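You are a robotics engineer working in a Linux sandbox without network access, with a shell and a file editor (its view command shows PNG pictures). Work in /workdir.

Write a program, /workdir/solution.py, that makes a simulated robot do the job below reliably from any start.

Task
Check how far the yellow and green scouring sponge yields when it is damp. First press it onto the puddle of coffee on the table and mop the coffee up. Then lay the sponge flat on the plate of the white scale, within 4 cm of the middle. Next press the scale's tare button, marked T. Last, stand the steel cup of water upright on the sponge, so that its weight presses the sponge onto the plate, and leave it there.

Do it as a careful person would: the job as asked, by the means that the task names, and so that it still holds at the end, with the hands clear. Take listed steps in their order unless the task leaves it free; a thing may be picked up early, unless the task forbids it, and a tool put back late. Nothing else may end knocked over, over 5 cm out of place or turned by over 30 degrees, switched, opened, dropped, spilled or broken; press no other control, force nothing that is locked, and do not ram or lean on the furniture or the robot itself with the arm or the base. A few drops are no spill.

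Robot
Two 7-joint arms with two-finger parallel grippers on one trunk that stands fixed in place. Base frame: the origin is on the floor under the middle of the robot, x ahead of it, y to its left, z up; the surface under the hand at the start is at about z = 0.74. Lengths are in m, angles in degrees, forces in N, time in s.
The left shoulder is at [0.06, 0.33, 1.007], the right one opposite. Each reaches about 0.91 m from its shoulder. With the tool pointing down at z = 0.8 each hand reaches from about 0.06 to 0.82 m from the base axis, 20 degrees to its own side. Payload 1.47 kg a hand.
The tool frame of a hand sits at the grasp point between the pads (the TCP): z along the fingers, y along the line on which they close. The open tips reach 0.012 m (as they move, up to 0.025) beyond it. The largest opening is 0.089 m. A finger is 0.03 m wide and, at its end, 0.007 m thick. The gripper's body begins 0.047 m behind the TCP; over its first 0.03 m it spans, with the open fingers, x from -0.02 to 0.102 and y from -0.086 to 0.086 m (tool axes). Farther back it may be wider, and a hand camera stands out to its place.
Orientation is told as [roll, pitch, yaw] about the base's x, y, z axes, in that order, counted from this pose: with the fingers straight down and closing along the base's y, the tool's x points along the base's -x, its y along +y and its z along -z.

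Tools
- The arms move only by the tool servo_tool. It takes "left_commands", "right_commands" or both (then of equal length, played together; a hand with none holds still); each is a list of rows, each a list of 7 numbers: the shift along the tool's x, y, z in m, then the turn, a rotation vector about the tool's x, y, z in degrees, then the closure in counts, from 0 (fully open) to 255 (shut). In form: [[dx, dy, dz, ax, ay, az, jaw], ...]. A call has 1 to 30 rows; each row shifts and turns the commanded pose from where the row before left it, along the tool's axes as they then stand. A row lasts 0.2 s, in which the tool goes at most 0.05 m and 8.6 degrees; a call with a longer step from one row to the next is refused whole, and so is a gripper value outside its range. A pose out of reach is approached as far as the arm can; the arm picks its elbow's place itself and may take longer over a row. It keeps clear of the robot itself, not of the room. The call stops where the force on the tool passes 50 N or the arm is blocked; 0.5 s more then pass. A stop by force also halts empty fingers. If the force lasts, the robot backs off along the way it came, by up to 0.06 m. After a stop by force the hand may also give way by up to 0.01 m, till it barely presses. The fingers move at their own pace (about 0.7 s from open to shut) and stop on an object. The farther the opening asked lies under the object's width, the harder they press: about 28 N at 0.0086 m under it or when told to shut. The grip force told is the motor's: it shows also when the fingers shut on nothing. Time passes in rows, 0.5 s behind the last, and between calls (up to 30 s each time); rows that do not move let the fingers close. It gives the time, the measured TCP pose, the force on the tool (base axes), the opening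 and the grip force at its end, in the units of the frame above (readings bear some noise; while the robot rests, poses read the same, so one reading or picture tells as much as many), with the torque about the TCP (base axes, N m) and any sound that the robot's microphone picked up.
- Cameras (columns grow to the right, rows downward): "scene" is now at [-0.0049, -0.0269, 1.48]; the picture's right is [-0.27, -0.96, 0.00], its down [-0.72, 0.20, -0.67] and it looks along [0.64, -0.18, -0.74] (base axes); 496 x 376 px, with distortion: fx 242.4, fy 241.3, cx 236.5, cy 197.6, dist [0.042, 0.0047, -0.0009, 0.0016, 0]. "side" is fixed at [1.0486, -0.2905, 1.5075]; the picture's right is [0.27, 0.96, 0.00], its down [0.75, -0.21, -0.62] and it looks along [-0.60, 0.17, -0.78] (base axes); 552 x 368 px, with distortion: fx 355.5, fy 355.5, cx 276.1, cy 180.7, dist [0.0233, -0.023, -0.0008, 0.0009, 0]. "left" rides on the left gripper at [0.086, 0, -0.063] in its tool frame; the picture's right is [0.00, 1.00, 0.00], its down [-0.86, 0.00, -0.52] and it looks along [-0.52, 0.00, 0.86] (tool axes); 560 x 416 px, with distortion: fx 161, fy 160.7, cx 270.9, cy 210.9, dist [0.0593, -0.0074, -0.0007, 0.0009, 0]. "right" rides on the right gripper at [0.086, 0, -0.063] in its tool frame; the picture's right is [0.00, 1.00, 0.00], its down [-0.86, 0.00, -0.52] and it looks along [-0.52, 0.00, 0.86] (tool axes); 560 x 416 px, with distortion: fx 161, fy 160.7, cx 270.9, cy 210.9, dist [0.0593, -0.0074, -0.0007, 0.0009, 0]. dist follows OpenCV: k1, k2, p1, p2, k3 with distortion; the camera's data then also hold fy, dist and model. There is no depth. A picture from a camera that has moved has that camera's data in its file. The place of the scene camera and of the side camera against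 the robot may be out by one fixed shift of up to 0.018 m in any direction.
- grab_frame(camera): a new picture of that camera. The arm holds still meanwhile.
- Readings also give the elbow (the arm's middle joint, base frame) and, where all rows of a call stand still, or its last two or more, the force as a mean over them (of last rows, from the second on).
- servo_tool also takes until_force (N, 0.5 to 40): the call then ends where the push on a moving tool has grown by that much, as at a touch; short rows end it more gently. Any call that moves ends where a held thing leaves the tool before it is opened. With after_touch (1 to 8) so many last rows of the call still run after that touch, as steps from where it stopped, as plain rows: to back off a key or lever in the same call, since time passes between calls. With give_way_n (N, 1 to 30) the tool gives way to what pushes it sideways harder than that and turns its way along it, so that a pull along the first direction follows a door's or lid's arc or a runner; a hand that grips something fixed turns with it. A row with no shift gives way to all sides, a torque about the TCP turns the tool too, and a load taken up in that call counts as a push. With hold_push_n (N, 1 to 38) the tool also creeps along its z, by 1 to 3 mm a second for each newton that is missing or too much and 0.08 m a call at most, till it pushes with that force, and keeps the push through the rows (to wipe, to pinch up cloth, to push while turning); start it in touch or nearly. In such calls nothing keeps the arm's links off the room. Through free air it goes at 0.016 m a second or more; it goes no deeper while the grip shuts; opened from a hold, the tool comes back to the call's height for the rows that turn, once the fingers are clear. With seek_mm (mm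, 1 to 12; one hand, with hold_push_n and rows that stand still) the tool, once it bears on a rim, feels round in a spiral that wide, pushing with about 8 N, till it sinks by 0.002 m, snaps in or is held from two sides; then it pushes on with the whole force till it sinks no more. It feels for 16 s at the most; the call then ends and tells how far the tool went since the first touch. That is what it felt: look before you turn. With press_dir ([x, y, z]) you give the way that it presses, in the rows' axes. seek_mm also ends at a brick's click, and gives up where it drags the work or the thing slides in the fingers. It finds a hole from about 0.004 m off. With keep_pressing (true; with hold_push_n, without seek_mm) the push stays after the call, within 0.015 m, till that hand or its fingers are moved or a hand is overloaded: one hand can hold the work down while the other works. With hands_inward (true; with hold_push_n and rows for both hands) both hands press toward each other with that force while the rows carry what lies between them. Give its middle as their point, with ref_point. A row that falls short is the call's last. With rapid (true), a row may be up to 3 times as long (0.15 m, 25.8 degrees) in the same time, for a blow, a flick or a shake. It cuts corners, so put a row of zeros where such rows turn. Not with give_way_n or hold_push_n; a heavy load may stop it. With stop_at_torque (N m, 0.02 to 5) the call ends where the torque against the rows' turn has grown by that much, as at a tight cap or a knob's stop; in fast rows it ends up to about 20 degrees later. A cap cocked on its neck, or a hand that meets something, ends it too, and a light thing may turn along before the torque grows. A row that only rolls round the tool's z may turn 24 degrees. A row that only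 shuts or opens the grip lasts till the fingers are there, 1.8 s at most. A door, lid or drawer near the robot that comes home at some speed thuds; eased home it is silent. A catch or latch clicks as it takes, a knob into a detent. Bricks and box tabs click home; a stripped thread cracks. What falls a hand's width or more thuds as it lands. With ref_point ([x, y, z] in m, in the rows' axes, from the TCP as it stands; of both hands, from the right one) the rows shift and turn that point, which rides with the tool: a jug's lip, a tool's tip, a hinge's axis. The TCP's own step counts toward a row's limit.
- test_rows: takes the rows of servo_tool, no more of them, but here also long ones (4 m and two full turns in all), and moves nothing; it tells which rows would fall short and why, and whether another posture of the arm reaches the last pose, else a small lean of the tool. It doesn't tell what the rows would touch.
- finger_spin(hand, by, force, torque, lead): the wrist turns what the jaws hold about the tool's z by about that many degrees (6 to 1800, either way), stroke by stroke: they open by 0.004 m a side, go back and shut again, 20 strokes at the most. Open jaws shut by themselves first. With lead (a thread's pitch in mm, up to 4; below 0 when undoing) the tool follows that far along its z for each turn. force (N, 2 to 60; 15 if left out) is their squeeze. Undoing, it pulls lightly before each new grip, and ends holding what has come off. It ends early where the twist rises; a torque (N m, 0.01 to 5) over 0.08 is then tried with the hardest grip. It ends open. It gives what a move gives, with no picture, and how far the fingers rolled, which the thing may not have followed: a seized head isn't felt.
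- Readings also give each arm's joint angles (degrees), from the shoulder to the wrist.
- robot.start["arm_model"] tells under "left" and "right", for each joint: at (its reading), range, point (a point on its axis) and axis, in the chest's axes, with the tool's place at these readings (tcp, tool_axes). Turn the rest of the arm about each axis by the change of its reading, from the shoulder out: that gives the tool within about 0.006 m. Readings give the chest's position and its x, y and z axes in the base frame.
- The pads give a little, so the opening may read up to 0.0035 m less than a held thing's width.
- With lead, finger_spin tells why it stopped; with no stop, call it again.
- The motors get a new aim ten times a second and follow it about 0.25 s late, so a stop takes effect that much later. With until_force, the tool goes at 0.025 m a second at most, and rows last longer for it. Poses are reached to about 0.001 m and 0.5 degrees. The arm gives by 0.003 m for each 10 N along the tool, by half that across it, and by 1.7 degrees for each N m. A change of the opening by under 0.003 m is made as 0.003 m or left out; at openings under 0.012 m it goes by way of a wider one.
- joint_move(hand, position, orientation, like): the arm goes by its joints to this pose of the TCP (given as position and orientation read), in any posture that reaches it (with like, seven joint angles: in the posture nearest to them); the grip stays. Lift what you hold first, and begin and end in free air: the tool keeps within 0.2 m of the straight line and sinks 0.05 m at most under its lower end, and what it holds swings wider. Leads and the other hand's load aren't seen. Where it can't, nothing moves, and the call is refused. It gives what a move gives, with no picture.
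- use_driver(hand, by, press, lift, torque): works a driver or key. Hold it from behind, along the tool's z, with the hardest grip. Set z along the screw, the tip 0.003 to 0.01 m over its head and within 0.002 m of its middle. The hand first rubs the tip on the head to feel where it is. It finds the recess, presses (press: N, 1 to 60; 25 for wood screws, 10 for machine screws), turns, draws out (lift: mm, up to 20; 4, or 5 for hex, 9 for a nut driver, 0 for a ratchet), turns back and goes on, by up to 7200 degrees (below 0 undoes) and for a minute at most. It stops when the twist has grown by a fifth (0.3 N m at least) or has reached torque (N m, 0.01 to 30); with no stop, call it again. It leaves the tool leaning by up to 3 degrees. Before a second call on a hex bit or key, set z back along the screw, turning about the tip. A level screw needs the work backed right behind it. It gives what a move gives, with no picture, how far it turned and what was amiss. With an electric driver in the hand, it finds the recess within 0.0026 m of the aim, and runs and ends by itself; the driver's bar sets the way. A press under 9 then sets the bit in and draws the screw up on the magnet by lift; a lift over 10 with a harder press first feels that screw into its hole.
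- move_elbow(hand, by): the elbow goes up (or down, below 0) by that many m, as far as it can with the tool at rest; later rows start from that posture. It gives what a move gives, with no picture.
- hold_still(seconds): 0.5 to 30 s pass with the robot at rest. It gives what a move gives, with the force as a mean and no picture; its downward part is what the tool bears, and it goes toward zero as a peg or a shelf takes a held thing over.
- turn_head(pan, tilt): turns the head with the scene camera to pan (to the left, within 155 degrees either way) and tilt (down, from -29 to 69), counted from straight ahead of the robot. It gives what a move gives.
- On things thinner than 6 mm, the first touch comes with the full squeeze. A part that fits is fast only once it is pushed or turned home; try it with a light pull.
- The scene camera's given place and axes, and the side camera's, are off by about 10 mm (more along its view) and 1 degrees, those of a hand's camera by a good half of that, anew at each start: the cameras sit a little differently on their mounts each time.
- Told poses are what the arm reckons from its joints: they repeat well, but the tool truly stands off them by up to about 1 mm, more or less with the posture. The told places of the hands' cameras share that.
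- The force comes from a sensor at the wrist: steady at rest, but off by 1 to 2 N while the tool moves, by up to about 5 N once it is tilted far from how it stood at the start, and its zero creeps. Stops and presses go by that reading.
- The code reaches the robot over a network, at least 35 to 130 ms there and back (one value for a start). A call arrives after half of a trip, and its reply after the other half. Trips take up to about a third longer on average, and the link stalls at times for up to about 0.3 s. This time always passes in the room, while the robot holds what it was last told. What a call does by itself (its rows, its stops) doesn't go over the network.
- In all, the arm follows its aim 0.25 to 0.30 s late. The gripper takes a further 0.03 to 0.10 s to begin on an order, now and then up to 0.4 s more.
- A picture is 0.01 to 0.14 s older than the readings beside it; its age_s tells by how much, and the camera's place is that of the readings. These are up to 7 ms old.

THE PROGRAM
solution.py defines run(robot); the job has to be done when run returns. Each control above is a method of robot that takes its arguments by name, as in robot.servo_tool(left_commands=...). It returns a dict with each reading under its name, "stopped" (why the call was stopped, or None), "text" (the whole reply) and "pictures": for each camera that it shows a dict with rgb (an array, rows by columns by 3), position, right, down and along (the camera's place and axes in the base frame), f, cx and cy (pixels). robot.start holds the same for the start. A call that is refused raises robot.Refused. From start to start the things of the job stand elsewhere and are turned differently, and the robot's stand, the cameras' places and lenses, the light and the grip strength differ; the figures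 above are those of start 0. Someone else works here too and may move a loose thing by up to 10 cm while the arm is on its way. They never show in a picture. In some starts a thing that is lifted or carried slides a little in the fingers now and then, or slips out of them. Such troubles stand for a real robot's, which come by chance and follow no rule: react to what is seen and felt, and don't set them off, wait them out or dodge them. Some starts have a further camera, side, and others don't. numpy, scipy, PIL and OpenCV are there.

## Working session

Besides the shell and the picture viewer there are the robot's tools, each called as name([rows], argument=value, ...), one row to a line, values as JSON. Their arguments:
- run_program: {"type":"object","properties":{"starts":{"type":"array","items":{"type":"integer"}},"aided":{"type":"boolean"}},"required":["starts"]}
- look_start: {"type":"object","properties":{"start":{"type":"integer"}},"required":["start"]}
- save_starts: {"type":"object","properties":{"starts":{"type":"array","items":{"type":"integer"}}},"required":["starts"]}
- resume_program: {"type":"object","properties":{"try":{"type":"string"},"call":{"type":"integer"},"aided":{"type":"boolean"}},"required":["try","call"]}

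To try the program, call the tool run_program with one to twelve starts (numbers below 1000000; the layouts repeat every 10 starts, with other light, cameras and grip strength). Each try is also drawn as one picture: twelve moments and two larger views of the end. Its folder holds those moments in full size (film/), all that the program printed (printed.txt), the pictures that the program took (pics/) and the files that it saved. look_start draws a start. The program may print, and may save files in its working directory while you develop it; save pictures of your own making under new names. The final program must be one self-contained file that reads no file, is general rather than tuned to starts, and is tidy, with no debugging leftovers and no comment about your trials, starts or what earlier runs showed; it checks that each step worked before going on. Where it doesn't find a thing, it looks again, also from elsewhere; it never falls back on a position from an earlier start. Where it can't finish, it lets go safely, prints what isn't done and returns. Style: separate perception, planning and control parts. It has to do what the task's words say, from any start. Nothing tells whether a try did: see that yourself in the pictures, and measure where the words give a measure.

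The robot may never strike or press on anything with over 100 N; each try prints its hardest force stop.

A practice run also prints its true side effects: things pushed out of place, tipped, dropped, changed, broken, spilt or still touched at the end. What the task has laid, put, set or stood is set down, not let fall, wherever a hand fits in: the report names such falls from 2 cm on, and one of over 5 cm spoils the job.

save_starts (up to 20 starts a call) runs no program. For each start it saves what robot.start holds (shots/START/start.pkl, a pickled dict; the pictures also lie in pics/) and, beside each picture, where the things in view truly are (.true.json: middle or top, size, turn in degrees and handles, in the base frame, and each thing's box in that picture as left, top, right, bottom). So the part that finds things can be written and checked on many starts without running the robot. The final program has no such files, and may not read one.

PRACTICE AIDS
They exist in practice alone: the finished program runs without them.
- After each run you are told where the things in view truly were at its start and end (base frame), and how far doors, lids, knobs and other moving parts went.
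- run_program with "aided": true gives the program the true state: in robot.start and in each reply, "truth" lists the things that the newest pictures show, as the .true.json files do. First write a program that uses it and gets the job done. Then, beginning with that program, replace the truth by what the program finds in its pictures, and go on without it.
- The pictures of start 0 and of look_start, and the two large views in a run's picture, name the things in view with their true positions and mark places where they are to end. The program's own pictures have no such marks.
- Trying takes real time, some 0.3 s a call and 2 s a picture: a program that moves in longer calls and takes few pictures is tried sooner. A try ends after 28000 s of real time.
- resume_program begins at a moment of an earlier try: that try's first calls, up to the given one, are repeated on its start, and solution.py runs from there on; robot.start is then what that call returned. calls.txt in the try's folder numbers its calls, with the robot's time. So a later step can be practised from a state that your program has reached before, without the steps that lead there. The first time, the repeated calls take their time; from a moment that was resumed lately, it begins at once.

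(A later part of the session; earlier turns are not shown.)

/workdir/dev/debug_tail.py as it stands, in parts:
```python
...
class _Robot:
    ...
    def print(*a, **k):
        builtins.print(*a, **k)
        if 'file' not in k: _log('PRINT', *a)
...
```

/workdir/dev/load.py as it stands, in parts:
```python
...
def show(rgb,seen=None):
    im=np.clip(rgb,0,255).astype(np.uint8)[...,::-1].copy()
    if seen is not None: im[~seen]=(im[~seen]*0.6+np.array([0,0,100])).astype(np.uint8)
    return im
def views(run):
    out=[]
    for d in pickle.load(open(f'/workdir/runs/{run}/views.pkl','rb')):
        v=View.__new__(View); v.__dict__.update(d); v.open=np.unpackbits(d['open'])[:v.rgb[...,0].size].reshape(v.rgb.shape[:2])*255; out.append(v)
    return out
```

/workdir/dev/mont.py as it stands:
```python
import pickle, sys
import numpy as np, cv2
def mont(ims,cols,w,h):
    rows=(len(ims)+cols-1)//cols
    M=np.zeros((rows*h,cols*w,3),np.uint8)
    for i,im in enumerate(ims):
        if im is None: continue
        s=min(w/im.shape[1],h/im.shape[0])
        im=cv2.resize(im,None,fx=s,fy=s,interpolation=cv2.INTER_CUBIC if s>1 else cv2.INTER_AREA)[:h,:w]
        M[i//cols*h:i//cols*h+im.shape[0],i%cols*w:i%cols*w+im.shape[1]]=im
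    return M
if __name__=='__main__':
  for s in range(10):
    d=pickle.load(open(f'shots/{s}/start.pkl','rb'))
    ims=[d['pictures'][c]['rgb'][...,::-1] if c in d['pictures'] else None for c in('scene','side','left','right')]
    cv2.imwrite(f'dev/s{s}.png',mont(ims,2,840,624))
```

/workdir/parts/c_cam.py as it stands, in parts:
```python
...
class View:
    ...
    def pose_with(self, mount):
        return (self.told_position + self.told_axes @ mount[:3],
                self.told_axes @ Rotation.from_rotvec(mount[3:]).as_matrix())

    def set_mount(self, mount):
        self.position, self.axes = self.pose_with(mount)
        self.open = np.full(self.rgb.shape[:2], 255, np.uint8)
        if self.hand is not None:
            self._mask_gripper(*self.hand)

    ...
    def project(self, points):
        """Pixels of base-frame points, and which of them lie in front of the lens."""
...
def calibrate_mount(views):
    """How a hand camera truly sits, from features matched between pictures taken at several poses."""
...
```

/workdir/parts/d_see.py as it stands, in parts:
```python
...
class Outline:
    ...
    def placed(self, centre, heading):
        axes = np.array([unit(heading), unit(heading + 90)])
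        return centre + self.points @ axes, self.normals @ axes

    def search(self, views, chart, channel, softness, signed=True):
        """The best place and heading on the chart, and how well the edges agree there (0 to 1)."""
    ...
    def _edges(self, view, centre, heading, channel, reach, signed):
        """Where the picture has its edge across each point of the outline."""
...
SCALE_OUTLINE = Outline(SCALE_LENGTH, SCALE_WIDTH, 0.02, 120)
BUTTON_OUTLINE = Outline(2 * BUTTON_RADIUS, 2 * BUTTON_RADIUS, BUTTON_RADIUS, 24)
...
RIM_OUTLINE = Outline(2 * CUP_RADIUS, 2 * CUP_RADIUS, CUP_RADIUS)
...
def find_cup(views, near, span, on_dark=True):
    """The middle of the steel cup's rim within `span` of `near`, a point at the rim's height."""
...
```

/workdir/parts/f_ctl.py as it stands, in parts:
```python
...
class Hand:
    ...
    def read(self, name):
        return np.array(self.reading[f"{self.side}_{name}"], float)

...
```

```bash
cd /workdir && cat dev/debug_tail.py dev/load.py dev/vv.py dev/lg.sh; ls runs/010_start8; tail -40 runs/010_start8/log.txt | cut -c1-260
```

```text
# ---- development logging ----
import pickle as _pickle, traceback as _tb, time as _time
_LOG = []
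def _log(*a):
    with open('log.txt', 'a') as f: print(*a, file=f)
def _fmt(x):
    if isinstance(x, np.ndarray): return str(np.round(x, 4).tolist()) if x.size < 8 else f'<{len(x)}>'
    if isinstance(x, (Scale, Sponge)): return f'{_fmt(x.top)} {x.heading:.1f}'
    return str(x)
class _Robot:
    def __init__(s, r): s._r = r; s.start = r.start; s.Refused = r.Refused; s.n = 0
    def __getattr__(s, name):
        def call(**kw):
            s.n += 1
            try: r = getattr(s._r, name)(**kw)
            except Exception as e: _log(s.n, name, 'REFUSED', e); raise
            who = [f.name for f in _tb.extract_stack()[:-1] if not f.name.startswith('_')][-3:]
            if name == 'grab_frame':
                _log(s.n, 'look', len(_LOG), '/'.join(who), *[f"{t['name']}={t['centre']}" for t in r.get('truth', []) if t['name'] in ('sponge', 'steel cup')]); return r
            k = 'left' if 'left_commands' in kw or kw.get('hand') == 'left' else 'right'
            _log(s.n, name[:5], '/'.join(who), k[0], 't', r['time'], 'p', r[k + '_position'], 'o', r[k + '_orientation'], 'F', r[k + '_wrist_force'], 'w', r[k + '_width'], 'g', r[k + '_gripper_force'],
                 'q', [round(x) for x in r[k + '_joint angles']], r['stopped'] or '', *[l for l in r['text'].split('\n') if 'sound' in l or 'hear' in l])
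            return r
        return call
def _wrap(name):
    f = globals()[name]
    def g(*a, **k):
        r = f(*a, **k); _log('    ', name, '->', _fmt(r)); return r
    globals()[name] = g
for _n in ('find_scale', 'find_button', 'count_digits', 'find_sponge', 'find_cup', 'find_coffee', 'find_kettle', 'calibrate_mount', 'locate_cup', 'measure_slide'): _wrap(_n)
_look = Hand.look
def _look2(self, *a, **k):
    v = _look(self, *a, **k); _LOG.append(v); return v
Hand.look = _look2
_choose = Planner.choose
def _choose2(self, ways):
    w = _choose(self, ways); _log('     way', w and (w.lean, [h and round(h) for h in w.headings], w.entry.round().tolist())); return w
Planner.choose = _choose2
def run(robot):
    global print
    import builtins
    def print(*a, **k):
        builtins.print(*a, **k)
        if 'file' not in k: _log('PRINT', *a)
    try: Job(_Robot(robot)).run()
    finally: _pickle.dump([dict(v.__dict__, open=np.packbits(v.open > 0)) for v in _LOG], open('views.pkl', 'wb'))
import glob,pickle,sys,time,os
for f in sorted(glob.glob('/workdir/parts/*.py')): exec(compile(open(f).read(),f,'exec'))
from mont import mont
np.set_printoptions(precision=3,suppress=True,linewidth=170)
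def truth(r,name):
    for t in r.get('truth',[]):
        if t['name']==name: return t
def mkview(d,mount=None,side='right'):
    r=d['read']; return View(d['pic'],mount,(np.array(r[side+'_position']),axes_from_reading(r[side+'_orientation']),r[side+'_width']))
def surveys():
    cache='/workdir/dev/mounts.pkl'; C=pickle.load(open(cache,'rb')) if os.path.exists(cache) else {}
    for f in sorted(glob.glob('/workdir/runs/*/survey.pkl')):
        D=pickle.load(open(f,'rb')); V=[mkview(d) for d in D]
        if f not in C: C[f]=calibrate_mount(V); pickle.dump(C,open(cache,'wb'))
        for v in V: v.set_mount(C[f])
        T={t['name']:t for d in D for t in d['truth']}
        yield f.split('/')[-2],V,T
def show(rgb,seen=None):
    im=np.clip(rgb,0,255).astype(np.uint8)[...,::-1].copy()
    if seen is not None: im[~seen]=(im[~seen]*0.6+np.array([0,0,100])).astype(np.uint8)
    return im
def views(run):
    out=[]
    for d in pickle.load(open(f'/workdir/runs/{run}/views.pkl','rb')):
        v=View.__new__(View); v.__dict__.update(d); v.open=np.unpackbits(d['open'])[:v.rgb[...,0].size].reshape(v.rgb.shape[:2])*255; out.append(v)
    return out
from load import *
# vv.py cols w run:idx,idx ...
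cols,w=int(sys.argv[1]),int(sys.argv[2]); ims=[]
for a in sys.argv[3:]:
    run,idx=a.split(':'); V=views(run)
    for i in idx.split(','):
        v=V[int(i)]; im=show(v.rgb); 
        for c in cv2.findContours((v.open==0).astype(np.uint8),cv2.RETR_LIST,cv2.CHAIN_APPROX_SIMPLE)[0]: cv2.drawContours(im,[c],0,(0,0,255),1)
        cv2.putText(im,f'{run[4:]}:{i}',(5,18),0,0.6,(255,255,0),2); ims.append(im)
cv2.imwrite('/workdir/dev/v.png',mont(ims,cols,w,w*416//560))
#!/bin/sh
# lg.sh run pattern before after
sed -e 's/ q \[[^]]*\]//' -e 's/stopped in row \([0-9]*\) (right hand): the force on the tool changed.*/FORCE@\1/' -e 's/ [a-z_]*\/\([a-z_]*\/[a-z_]*\) / \1 /' /workdir/runs/$1/log.txt | grep -B$3 -A$4 -- "$2" | cut -c1-${5:-190}
calls.txt
film
film.png
log.txt
pics
printed.txt
solution.py
views.pkl
88 look 24 survey/look_round/look sponge=[0.795, -0.092, 0.774] steel cup=[0.714, -0.127, 0.798]
89 servo survey/look_round/go r t 151.1 p [0.62, 0.0204, 1.0809] o [0.5, 35.1, -134.6] F [0.4, 0.1, -0.6] w 0.0888 g 0.0 q [15, 12, 17, 98, 8, 37, -20] 
90 look 25 survey/look_round/look sponge=[0.795, -0.092, 0.774] steel cup=[0.714, -0.127, 0.798]
91 servo survey/look_round/go r t 153.5 p [0.6604, -0.12, 1.0897] o [-0.1, 34.9, 169.9] F [0.3, 0.0, -0.5] w 0.0888 g 0.0 q [23, 10, 2, 97, -27, 47, 48] 
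92 look 26 survey/look_round/look sponge=[0.795, -0.092, 0.774] steel cup=[0.714, -0.127, 0.798]
93 servo survey/look_round/go r t 155.1 p [0.55, -0.1999, 1.0952] o [0.1, 29.7, 155.2] F [0.3, 0.0, -0.6] w 0.0888 g 0.0 q [22, -11, 1, 116, -26, 57, 59] 
94 look 27 survey/look_round/look sponge=[0.795, -0.092, 0.774] steel cup=[0.714, -0.127, 0.798]
     find_cup -> None
     locate_cup -> None
95 joint survey/swing/swing r t 158.2 p [0.4565, -0.2947, 1.1582] o [-0.1, 19.8, -174.9] F [0.5, 0.3, -0.6] w 0.0888 g 0.1 q [5, -30, 0, 120, 0, 70, 0] 
96 joint survey/look_round/swing l t 159.8 p [0.4886, 0.0406, 1.1174] o [-0.2, 28.8, 146.0] F [0.3, 0.3, -0.5] w 0.0888 g 0.2 q [32, -14, 2, 118, 0, 47, 0] 
97 servo survey/look_round/go l t 160.9 p [0.4503, 0.0506, 1.0836] o [0.1, 25.1, 150.1] F [-0.1, 0.0, -0.4] w 0.0888 g 0.1 q [32, -19, 4, 126, -2, 48, 7] 
98 look 28 survey/look_round/look sponge=[0.795, -0.092, 0.774] steel cup=[0.714, -0.127, 0.798]
99 servo survey/look_round/go l t 162.9 p [0.5996, -0.0612, 1.0808] o [0.2, 30.0, 114.6] F [-0.1, 0.2, -0.4] w 0.0888 g 0.0 q [31, 18, 0, 85, 20, 53, -43] 
100 look 29 survey/look_round/look sponge=[0.795, -0.092, 0.774] steel cup=[0.714, -0.127, 0.798]
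101 servo survey/look_round/go l t 165.4 p [0.6785, 0.1, 1.0875] o [0.0, 50.2, 170.2] F [0.0, -0.1, -0.3] w 0.0888 g 0.0 q [41, 8, -22, 112, -25, 13, 33] 
102 look 30 survey/look_round/look sponge=[0.795, -0.092, 0.774] steel cup=[0.714, -0.127, 0.798]
103 servo survey/look_round/go l t 167.7 p [0.6003, 0.1498, 1.0927] o [-0.1, 5.2, 170.0] F [0.0, 0.1, -0.3] w 0.0888 g 0.0 q [33, 15, -17, 79, 4, 81, 6] 
104 look 31 survey/look_round/look sponge=[0.795, -0.092, 0.774] steel cup=[0.714, -0.127, 0.798]
105 servo survey/look_round/go l t 170.0 p [0.6201, 0.2405, 1.0989] o [0.0, 24.8, -139.6] F [0.1, -0.2, -0.6] w 0.0888 g 0.1 q [38, 6, -22, 95, -20, 67, 62] 
106 look 32 survey/look_round/look sponge=[0.795, -0.092, 0.774] steel cup=[0.714, -0.127, 0.798]
     calibrate_mount -> [0.0018, 0.0051, 0.0081, -0.0019, 0.0093, 0.0043]
     find_cup -> None
     locate_cup -> None
107 joint survey/look_round/swing l t 173.1 p [0.4887, 0.0408, 1.1171] o [-0.2, 29.2, 145.9] F [0.0, 0.3, -0.4] w 0.0888 g 0.1 q [33, -14, 1, 118, 0, 47, 0] 
108 servo survey/look_round/go l t 174.9 p [0.4198, 0.1498, 1.0923] o [0.0, 19.9, 179.9] F [0.1, -0.1, -0.3] w 0.0888 g 0.0 q [23, -29, 7, 129, -7, 62, 32] 
109 look 33 survey/look_round/look sponge=[0.795, -0.092, 0.774] steel cup=[0.714, -0.127, 0.798]
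110 servo survey/look_round/go l t 177.4 p [0.5008, -0.1008, 1.0804] o [0.2, 14.7, 150.1] F [0.2, 0.0, 0.0] w 0.0888 g 0.0 q [32, 17, 17, 82, -10, 68, 20] 
111 look 34 survey/look_round/look sponge=[0.795, -0.092, 0.774] steel cup=[0.714, -0.127, 0.798]
112 servo survey/look_round/go l t 179.2 p [0.6194, -0.0192, 1.0803] o [0.0, 35.1, 135.1] F [-0.6, -0.1, -0.3] w 0.0888 g 0.0 q [15, 12, 17, 98, 8, 37, -20] 
113 look 35 survey/look_round/look sponge=[0.795, -0.092, 0.774] steel cup=[0.714, -0.127, 0.798]
114 servo survey/look_round/go l t 181.6 p [0.66, 0.1198, 1.0896] o [0.1, 35.2, -170.3] F [0.2, 0.2, -0.5] w 0.0888 g 0.1 q [22, 9, 2, 98, -27, 46, 48] 
115 look 36 survey/look_round/look sponge=[0.795, -0.092, 0.774] steel cup=[0.714, -0.127, 0.798]
116 servo survey/look_round/go l t 183.4 p [0.5504, 0.2002, 1.0963] o [-0.2, 30.0, -154.7] F [0.4, 0.2, -0.3] w 0.0888 g 0.1 q [22, -10, 2, 115, -26, 57, 60] 
117 look 37 survey/look_round/look sponge=[0.795, -0.092, 0.774] steel cup=[0.714, -0.127, 0.798]
     find_cup -> None
     locate_cup -> None
PRINT Stopping: can't find the cup
118 joint run/stand_clear/swing l t 185.6 p [0.4889, 0.0405, 1.1176] o [0.0, 29.0, 145.8] F [0.1, 0.2, -0.4] w 0.0888 g 0.1 q [36, -14, -2, 118, 0, 47, 0] 
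PRINT Not done: standing the cup on the sponge.
```

```bash
cd /workdir && dev/lg.sh 010_start8 "left the tool" 16 6 250; echo; dev/lg.sh 010_start7 "left the tool" 12 6 250; echo;  dev/lg.sh 009_start7 "move_cup" 0 0 220 | head -30
```

```text
57 joint swing/swing r t 103.0 p [0.804, -0.3002, 0.9346] o [0.1, 35.1, 135.1] F [0.0, 0.2, -0.7] w 0.0888 g 0.0 
58 look 14 grasp_by_sight/look sponge=[0.795, -0.092, 0.774] steel cup=[0.8, -0.3, 0.787]
     find_cup -> [0.8, -0.3061, 0.826]
59 servo sink_onto/go r t 104.6 p [0.803, -0.3076, 0.8646] o [0.1, 35.1, 135.1] F [0.6, 0.2, -0.1] w 0.0888 g 0.0 
60 look 15 grasp_by_sight/look sponge=[0.795, -0.092, 0.774] steel cup=[0.8, -0.3, 0.787]
     find_cup -> [0.8018, -0.3024, 0.826]
61 servo sink_onto/go r t 108.3 p [0.803, -0.3044, 0.8045] o [-0.3, 34.7, 134.8] F [0.6, 0.5, -0.1] w 0.0888 g 0.0 
62 look 16 grasp_by_sight/look sponge=[0.795, -0.092, 0.774] steel cup=[0.8, -0.3, 0.787]
     find_cup -> [0.8015, -0.3059, 0.826]
63 servo sink_onto/go r t 109.3 p [0.8035, -0.3075, 0.8037] o [0.2, 35.0, 135.1] F [0.5, 0.3, 0.0] w 0.0888 g 0.1 
64 servo move_cup/set_opening r t 110.4 p [0.8035, -0.3076, 0.8039] o [0.2, 35.0, 135.1] F [0.5, 0.5, -0.1] w 0.0748 g 0.4 
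65 servo move_cup/set_opening r t 111.5 p [0.8036, -0.3077, 0.8036] o [0.1, 35.0, 135.0] F [0.9, 0.6, -0.3] w 0.0729 g 26.6 
66 servo move_cup/go r t 114.1 p [0.8038, -0.3072, 0.8822] o [0.2, 35.0, 135.1] F [0.3, 0.6, -2.0] w 0.0721 g 26.7 
67 look 17 check_cup/look sponge=[0.795, -0.092, 0.774] steel cup=[0.797, -0.302, 0.866]
     measure_slide -> -0.004
68 servo carry_cup/go r t 120.9 p [0.7423, -0.1743, 0.8821] o [-0.3, 35.0, 153.2] F [0.5, -0.2, -2.2] w 0.0721 g 27.2 
69 servo carry_cup/go r t 124.3 p [0.7129, -0.1083, 0.8825] o [-0.2, 35.5, 162.2] F [0.5, 0.2, 0.0] w 0.0567 g 0.1 stopped in row 15 (right hand): the held thing left the tool; the commanded pose is now the measured one heard: click
PRINT Setback: stopped in row 15 (right hand): the held thing left the tool; the commanded pose is now the measured one
70 servo let_go/set_opening r t 125.8 p [0.7133, -0.1082, 0.8825] o [-0.2, 35.4, 162.2] F [0.6, -0.1, -0.1] w 0.0608 g 0.0 
71 servo let_go/set_opening r t 126.8 p [0.7134, -0.1082, 0.8825] o [-0.2, 35.4, 162.2] F [0.6, -0.1, -0.2] w 0.0888 g 0.1 
72 servo back_off/rise_to r t 128.1 p [0.7133, -0.1084, 0.9322] o [-0.2, 35.4, 162.2] F [0.6, 0.3, -0.5] w 0.0888 g 0.1 
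73 joint look_round/swing r t 130.2 p [0.4886, -0.0408, 1.1179] o [-0.1, 29.2, -146.1] F [0.2, -0.4, -0.1] w 0.0888 g 0.1 
74 servo look_round/go r t 131.2 p [0.4499, -0.05, 1.0837] o [0.1, 25.0, -150.1] F [0.2, 0.1, -0.1] w 0.0888 g 0.0 
75 look 18 look_round/look sponge=[0.795, -0.092, 0.774] steel cup=[0.714, -0.127, 0.798]

     find_cup -> [0.8506, -0.2979, 0.826]
60 servo sink_onto/go r t 104.9 p [0.8524, -0.3002, 0.8643] o [0.4, 35.1, 135.3] F [-0.4, -2.2, 1.4] w 0.0889 g 0.2 
61 look 15 grasp_by_sight/look sponge=[0.848, -0.09, 0.774] steel cup=[0.85, -0.3, 0.787]
     find_cup -> [0.8501, -0.2988, 0.826]
62 servo sink_onto/go r t 108.3 p [0.8524, -0.3003, 0.8043] o [-0.2, 34.8, 135.0] F [-0.5, -1.9, 1.2] w 0.0889 g 0.0 
63 look 16 grasp_by_sight/look sponge=[0.848, -0.09, 0.774] steel cup=[0.85, -0.3, 0.787]
     find_cup -> [0.8504, -0.2996, 0.826]
64 servo move_cup/set_opening r t 109.6 p [0.8524, -0.3003, 0.8045] o [-0.2, 34.8, 135.0] F [-0.7, -2.1, 1.5] w 0.0749 g 0.0 
65 servo move_cup/set_opening r t 110.6 p [0.8526, -0.2999, 0.8044] o [-0.3, 34.8, 134.9] F [0.1, -1.3, 1.4] w 0.0733 g 27.3 
66 servo move_cup/go r t 113.3 p [0.8524, -0.302, 0.8816] o [0.2, 35.1, 134.8] F [-0.2, -1.7, -0.1] w 0.0733 g 27.2 
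67 look 17 check_cup/look sponge=[0.848, -0.09, 0.774] steel cup=[0.85, -0.302, 0.865]
     measure_slide -> -0.002
68 servo carry_cup/go r t 116.8 p [0.8191, -0.242, 0.881] o [0.3, 35.3, 150.7] F [-0.4, -1.5, 1.4] w 0.0567 g 0.0 stopped in row 14 (right hand): the held thing left the tool; the commanded pose is now the measured one
PRINT Setback: stopped in row 14 (right hand): the held thing left the tool; the commanded pose is now the measured one
69 servo let_go/set_opening r t 117.7 p [0.8191, -0.2418, 0.8813] o [0.2, 35.3, 150.7] F [-0.2, -1.9, 1.5] w 0.0608 g 0.1 
70 servo let_go/set_opening r t 119.2 p [0.8191, -0.2418, 0.8812] o [0.2, 35.3, 150.7] F [-0.2, -1.6, 1.5] w 0.0889 g 0.1 
71 servo back_off/rise_to r t 120.4 p [0.8186, -0.242, 0.9311] o [0.3, 35.2, 150.7] F [-0.1, -1.9, 1.6] w 0.0889 g 0.1 
72 joint look_round/swing r t 122.6 p [0.4884, -0.0411, 1.117] o [-0.1, 29.2, -146.1] F [0.0, -0.4, 1.5] w 0.0889 g 0.1 
73 servo look_round/go r t 123.7 p [0.4503, -0.05, 1.084] o [0.1, 24.9, -149.7] F [-0.4, -0.7, 1.1] w 0.0889 g 0.1 
74 look 18 look_round/look sponge=[0.848, -0.09, 0.774] steel cup=[0.842, -0.321, 0.787]

64 servo move_cup/set_opening r t 109.1 p [0.8563, -0.3063, 0.8127] o [-0.4, 43.0, 134.6] F [-0.1, -2.4, 1.3] w 0.0749 g 0.0 
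65 servo move_cup/set_opening r t 110.2 p [0.8565, -0.306, 0.8127] o [-0.6, 43.0, 134.4] F [0.2, -1.9, 1.3] w 0.0733 g 27.2 
66 servo move_cup/go r t 112.7 p [0.8578, -0.3071, 0.8811] o [0.1, 42.6, 134.9] F [-0.4, -2.7, -0.5] w 0.0715 g 28.1 
67 servo move_cup/go r t 119.3 p [0.8005, -0.1689, 0.8805] o [0.5, 43.4, 154.0] F [-0.3, -2.2, 0.2] w 0.0715 g 27.9 
68 servo move_cup/go r t 124.2 p [0.7604, -0.0719, 0.8793] o [0.4, 43.5, 167.4] F [-0.4, -1.6, 0.6] w 0.0715 g 27.4 
69 look 17 move_cup/look sponge=[0.847, -0.091, 0.774] steel cup=[0.751, -0.071, 0.835]
--
70 servo move_cup/go r t 129.2 p [0.8549, -0.0915, 0.8822] o [-0.2, 42.8, 166.9] F [-0.7, -2.1, 0.5] w 0.0715 g 27.5 
71 look 18 move_cup/look sponge=[0.847, -0.091, 0.774] steel cup=[0.845, -0.09, 0.837]
--
72 servo move_cup/go r t 131.6 p [0.8491, -0.1057, 0.8822] o [0.2, 42.8, 166.7] F [-0.5, -1.8, 0.6] w 0.0715 g 27.7 
--
74 servo move_cup/touch_down r t 134.9 p [0.848, -0.1045, 0.8749] o [0.1, 42.8, 166.7] F [-0.2, -1.9, 2.5] w 0.0715 g 27.9 FORCE@7
--
78 servo move_cup/go r t 139.9 p [0.8477, -0.1047, 0.9106] o [0.0, 42.9, 166.8] F [-0.6, -2.1, 2.2] w 0.0889 g 0.0 
```

```bash
cd /workdir/dev && python3 vv.py 3 520 010_start8:13,14,15,16,17,18,19,20,22 && cat ../runs/010_start8/printed.txt; sed -n 60,72p ../runs/010_start8/calls.txt
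```

```text
Setback: stopped in row 15 (right hand): the held thing left the tool; the commanded pose is now the measured one
Stopping: can't find the cup
Not done: standing the cup on the sponge.
60 104.8 s grab_frame
61 108.3 s servo_tool
62 108.4 s grab_frame
63 109.3 s servo_tool
64 110.4 s servo_tool
65 111.5 s servo_tool
66 114.1 s servo_tool
67 114.2 s grab_frame
68 120.9 s servo_tool
69 124.3 s servo_tool
70 125.8 s servo_tool
71 126.8 s servo_tool
72 128.1 s servo_tool
```

View /workdir/dev/v.png

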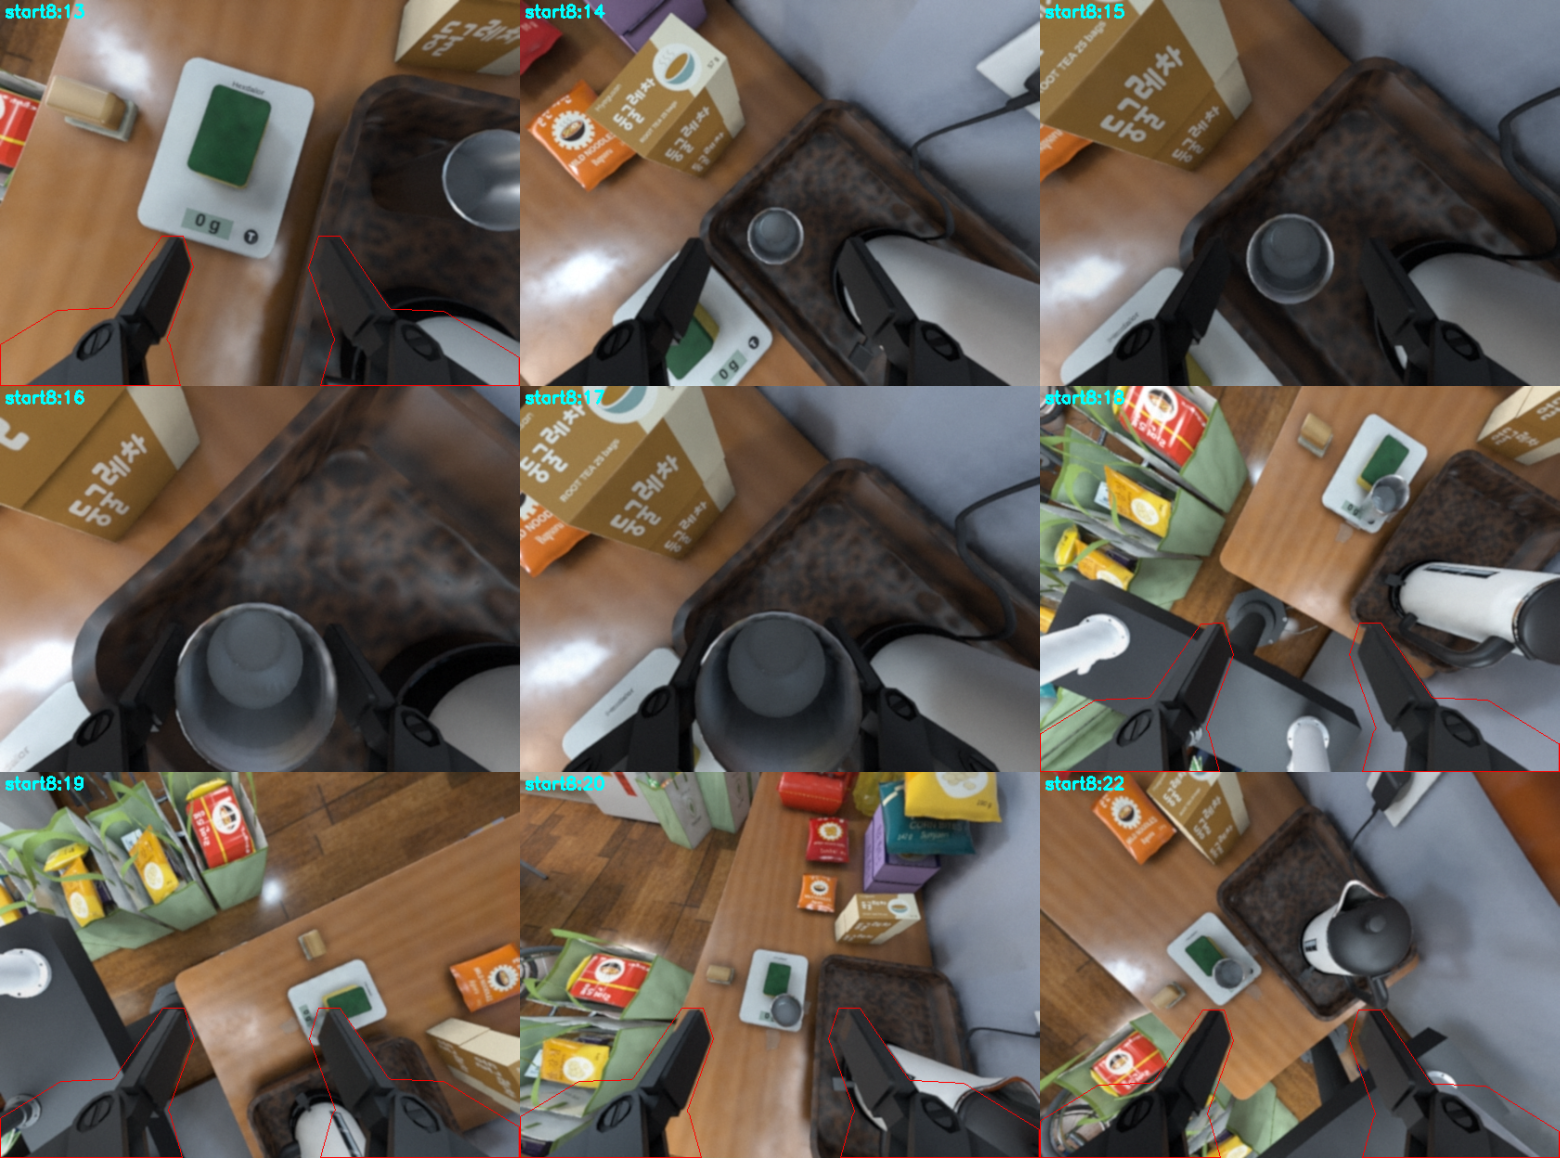

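```bash
cd /workdir/dev && grep -h calibrate_mount ../runs/0{09,10}_*/log.txt; for r in ../runs/0{09,10}_*; do echo $r $(grep -A1 "grasp_by_sight/look" $r/log.txt | grep find_cup | cut -d'>' -f2); done
cat > t9.py <<'E'
from load import *
ims=[]
for run,c in (('010_start8',(0.8,-0.3)),('010_start7',(0.85,-0.3)),('010_start9',(0.8,-0.3))):
    V=views(run)
    for i in (14,15,16):
        v=V[i]; rim=np.array([*c,0.826]); S=4
        im=cv2.resize(show(np.clip(v.rgb*1.6,0,255)),None,fx=S,fy=S,interpolation=cv2.INTER_CUBIC)
        est=find_cup([v],rim,0.03)
        for r,col in ((rim,(0,255,0)),(est,(0,0,255))):
            px,_=v.project(RIM_OUTLINE.placed(r,0)[0])
            for p in px: cv2.circle(im,tuple(np.round((p+.5)*S-.5).astype(int)),1,col,-1)
        px,_=v.project(RIM_OUTLINE.placed(rim,0)[0]); lo=np.maximum(px.min(0)-15,0)*S; hi=(px.max(0)+15)*S
        ims.append(im[int(lo[1]):int(hi[1]),int(lo[0]):int(hi[0])])
cv2.imwrite('v.png',mont(ims,3,450,450))
E
python3 t9.py; python3 - <<'E'
import pickle
d=pickle.load(open('/workdir/shots/0/start.pkl','rb')); print([k for k in d])
E
grep -n "heard" ../runs/010_start{2,3,8}/log.txt | cut -c1-60,200-
```

```text
     calibrate_mount -> [0.0069, 0.0025, -0.0186, 0.0063, -0.008, 0.0103]
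     calibrate_mount -> [-0.0004, 0.0019, -0.0007, -0.0012, -0.0063, -0.0143]
     calibrate_mount -> [-0.0037, -0.0031, -0.0084, -0.0007, -0.0037, -0.0032]
     calibrate_mount -> [-0.0026, 0.0116, -0.0025, -0.0096, -0.0, -0.0015]
     calibrate_mount -> [-0.003, 0.0026, 0.0049, -0.0039, -0.0039, 0.0096]
     calibrate_mount -> [0.0039, -0.0045, -0.0032, -0.0063, -0.0058, -0.0043]
     calibrate_mount -> [-0.0066, 0.003, 0.0038, -0.0032, -0.0024, 0.0015]
     calibrate_mount -> [-0.0039, -0.0033, -0.0088, -0.001, -0.0033, -0.0032]
     calibrate_mount -> [0.0003, -0.007, 0.0065, -0.0144, -0.0038, 0.002]
     calibrate_mount -> [0.0018, 0.0051, 0.0081, -0.0019, 0.0093, 0.0043]
     calibrate_mount -> [-0.0035, -0.0021, -0.0121, 0.0115, 0.0034, -0.0043]
../runs/009_start1 [0.7992, -0.2986, 0.826] [0.7978, -0.3003, 0.826] [0.7979, -0.3007, 0.826]
../runs/009_start5 [0.7993, -0.3465, 0.826] [0.7979, -0.3486, 0.826] [0.7984, -0.3489, 0.826]
../runs/009_start7 [0.8498, -0.2987, 0.826] [0.8496, -0.2989, 0.826] [0.85, -0.2996, 0.826]
../runs/010_start2 [0.7993, -0.3002, 0.826] [0.7992, -0.3006, 0.826] [0.7998, -0.3019, 0.826]
../runs/010_start3 [0.8017, -0.2979, 0.826] [0.801, -0.2983, 0.826] [0.8003, -0.3014, 0.826]
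../runs/010_start4 [0.8009, -0.3001, 0.826] [0.8008, -0.3003, 0.826] [0.801, -0.3008, 0.826]
../runs/010_start6 [0.8526, -0.2977, 0.826] [0.8516, -0.2986, 0.826] [0.8516, -0.2998, 0.826]
../runs/010_start7 [0.8506, -0.2979, 0.826] [0.8501, -0.2988, 0.826] [0.8504, -0.2996, 0.826] [0.8425, -0.3189, 0.826] [0.8427, -0.319, 0.826] [0.8431, -0.3195, 0.826]
../runs/010_start8 [0.8, -0.3061, 0.826] [0.8018, -0.3024, 0.826] [0.8015, -0.3059, 0.826]
../runs/010_start9 [0.7991, -0.2976, 0.826] [0.7985, -0.298, 0.826] [0.7985, -0.2988, 0.826]
['stopped', 'text', 'time', 'left_position', 'left_orientation', 'left_wrist_force', 'left_wrist_torque', 'left_width', 'left_gripper_force', 'left_joint angles', 'left_elbow', 'right_position', 'right_orientation', 'right_wrist_force', 'right_wrist_torque', 'right_width', 'right_gripper_force', 'right_joint angles', 'right_elbow', 'chest position', 'chest axes', 'head pan, tilt', 'pictures', 'arm_model']
../runs/010_start2/log.txt:70:52 servo work/tare/touch_down (right hand): the force on the tool changed by as much as was asked; the commanded pose now lies on the row's line, as far along as the tool got heard: click
../runs/010_start3/log.txt:69:51 servo work/tare/touch_down  (right hand): the force on the tool changed by as much as was asked; the commanded pose now lies on the row's line, as far along as the tool got heard: click
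../runs/010_start8/log.txt:69:51 servo work/tare/touch_down  (right hand): the force on the tool changed by as much as was asked; the commanded pose now lies on the row's line, as far along as the tool got heard: click
../runs/010_start8/log.txt:93:69 servo move_cup/carry_cup/goow 15 (right hand): the held thing left the tool; the commanded pose is now the measured one heard: click
```

View /workdir/dev/v.png

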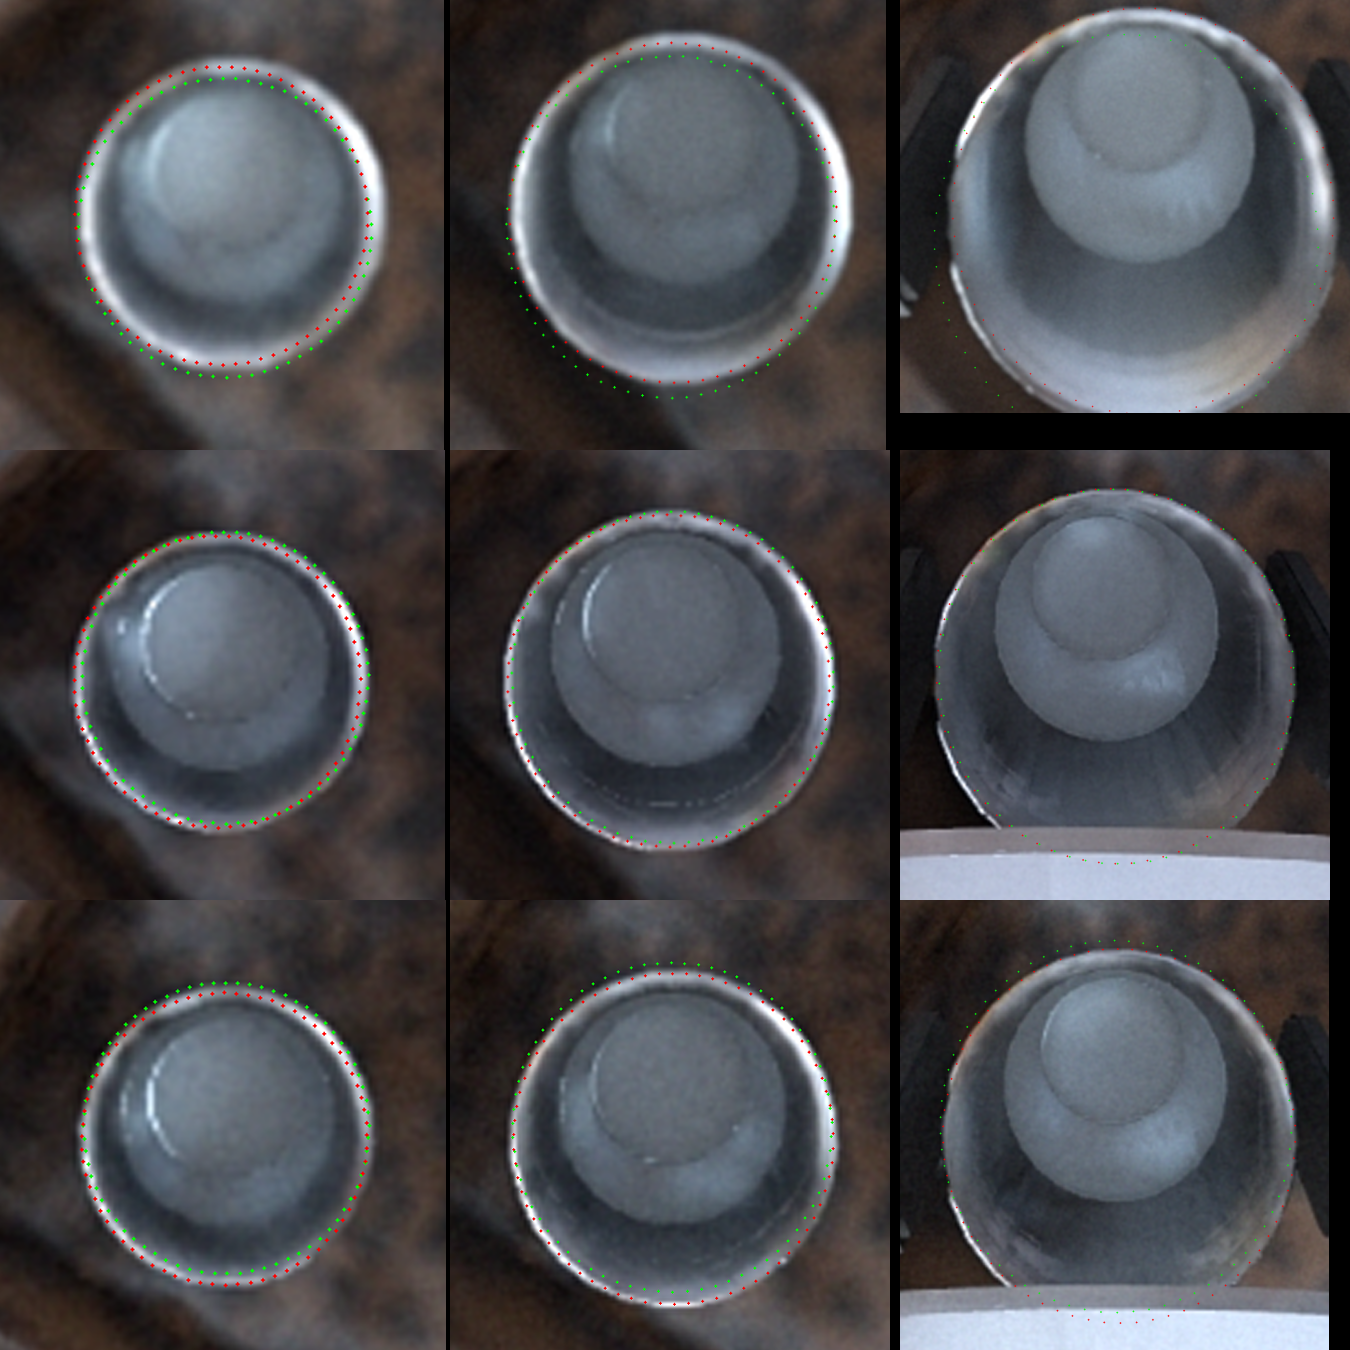

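```bash
cd /workdir/dev && cat > t10.py <<'E'
from load import *
import re
def mount_of(run):
    return np.array(eval(re.search(r'calibrate_mount -> (\[.*\])',open(f'../runs/{run}/log.txt').read()).group(1)))
def true_mount(run,V):
    s=int(run.split('start')[1])%10; off=np.array([0.05*(s in(6,7)),-0.05*(s==5),0])
    top=np.array([0.78,-0.09,0.758])+off; rim=np.array([0.8,-0.3,0.826])+off
    m=mount_of(run)
    for reach in (0.008,0.005,0.004):
        for v in V: v.hand and v.set_mount(m)
        obs=[]
        for i,v in enumerate(V[:17]):
            for O,c,idx in ((SCALE_OUTLINE,top,list(range(6))+[10,11,12,13]),(RIM_OUTLINE,rim,[0,1,2,3,4,14,15,16]),(BUTTON_OUTLINE,np.array([0.694,-0.145,0.761])+off,[11,12,13])):
                if i not in idx: continue
                f,p=O._edges(v,c,0.0,darkness if O is BUTTON_OUTLINE else lightness,min(reach,0.004) if O is BUTTON_OUTLINE else reach,True); P,N=O.placed(c,0.0)
                if f.sum()<8: continue
                obs.append((v,(p[f]-v.position)@v.axes,P[f],N[f]))
        def res(m):
            out=[]
            for v,d,P,N in obs:
                pos,ax=v.pose_with(m); r=d@ax.T; t=(P[:,2]-pos[2])/r[:,2]
                out.append(((pos+r*t[:,None]-P)*N).sum(1)/(np.linalg.norm(P-pos,axis=1)/161*0.5))
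            return np.concatenate(out)
        m=least_squares(res,m,loss='cauchy',x_scale=0.01).x
    return m
if __name__=='__main__':
  T={}
  for p in sorted(glob.glob('../runs/009_*')+glob.glob('../runs/010_*')):
    run=p.split('/')[-1]; V=views(run); m0=mount_of(run); m=true_mount(run,V); T[run]=m
    out=[]
    for sel in (range(5),range(8),list(range(8))+[10,11,12,13]):
        t=time.time(); e=calibrate_mount([V[i] for i in sel]); out.append(((e-m)*1000).round(1)[:3])
    print(run,(m*1000).round(1),'err',*out,round(time.time()-t,1))
  pickle.dump(T,open('truemounts.pkl','wb'))
E
python3 t10.py
```

```text
009_start1 [  4.3  -1.  -20.5   4.   -6.1   8.3] err [2.6 3.5 1.8] [1.7 1.5 1.8] [1.8 1.1 2. ] 1.7
009_start5 [  0.9  -1.4  -2.3  -2.8  -7.9 -13.6] err [-1.4  3.3  1.6] [-1.4  2.4  1.3] [-1.7  2.2  1.2] 1.5
009_start7 [-3.3 -3.6 -9.9 -1.4 -4.6 -2.4] err [-0.4  0.5  1.4] [-0.5  0.2  1.1] [-0.7  0.1  1. ] 1.6
010_start2 [ -6.   10.7  -3.7 -11.1   4.8  -1.5] err [3.4 1.4 1. ] [ 3.7 -0.5  1.3] [3.1 0.5 0.8] 1.4
010_start3 [-2.9  3.9  6.  -1.3 -5.8 10.9] err [-0.1 -1.3 -1. ] [ 0.2 -1.2 -0.9] [-0.2 -0.8 -0.8] 1.5
010_start4 [ 3.3 -3.5 -5.5 -5.8 -5.3 -3.3] err [ 0.6 -1.   2.3] [ 0.4 -0.4  2.3] [ 0.2 -0.4  1.7] 1.7
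010_start6 [-6.4  3.5  3.4 -5.1 -1.8  1.2] err [0.1 0.5 0.5] [-0.5 -0.5  0.6] [ 0.1 -1.2  0.5] 1.6
010_start7 [-3.3 -3.3 -9.8 -0.8 -4.6 -2.3] err [-0.6  0.1  1.3] [-0.5  0.1  1. ] [-0.3 -0.9  0.9] 1.5
010_start8 [-2.8 -3.   6.3 -6.6 -2.2 -3.3] err [2.1 1.7 1.6] [2.  0.4 1.6] [1.9 0.1 1.8] 1.4
010_start9 [ -3.   -5.2 -13.7   8.6   2.   -2.2] err [-0.4  3.   1.8] [-0.   0.9  2.2] [-0.3  0.5  2.4] 1.7
```

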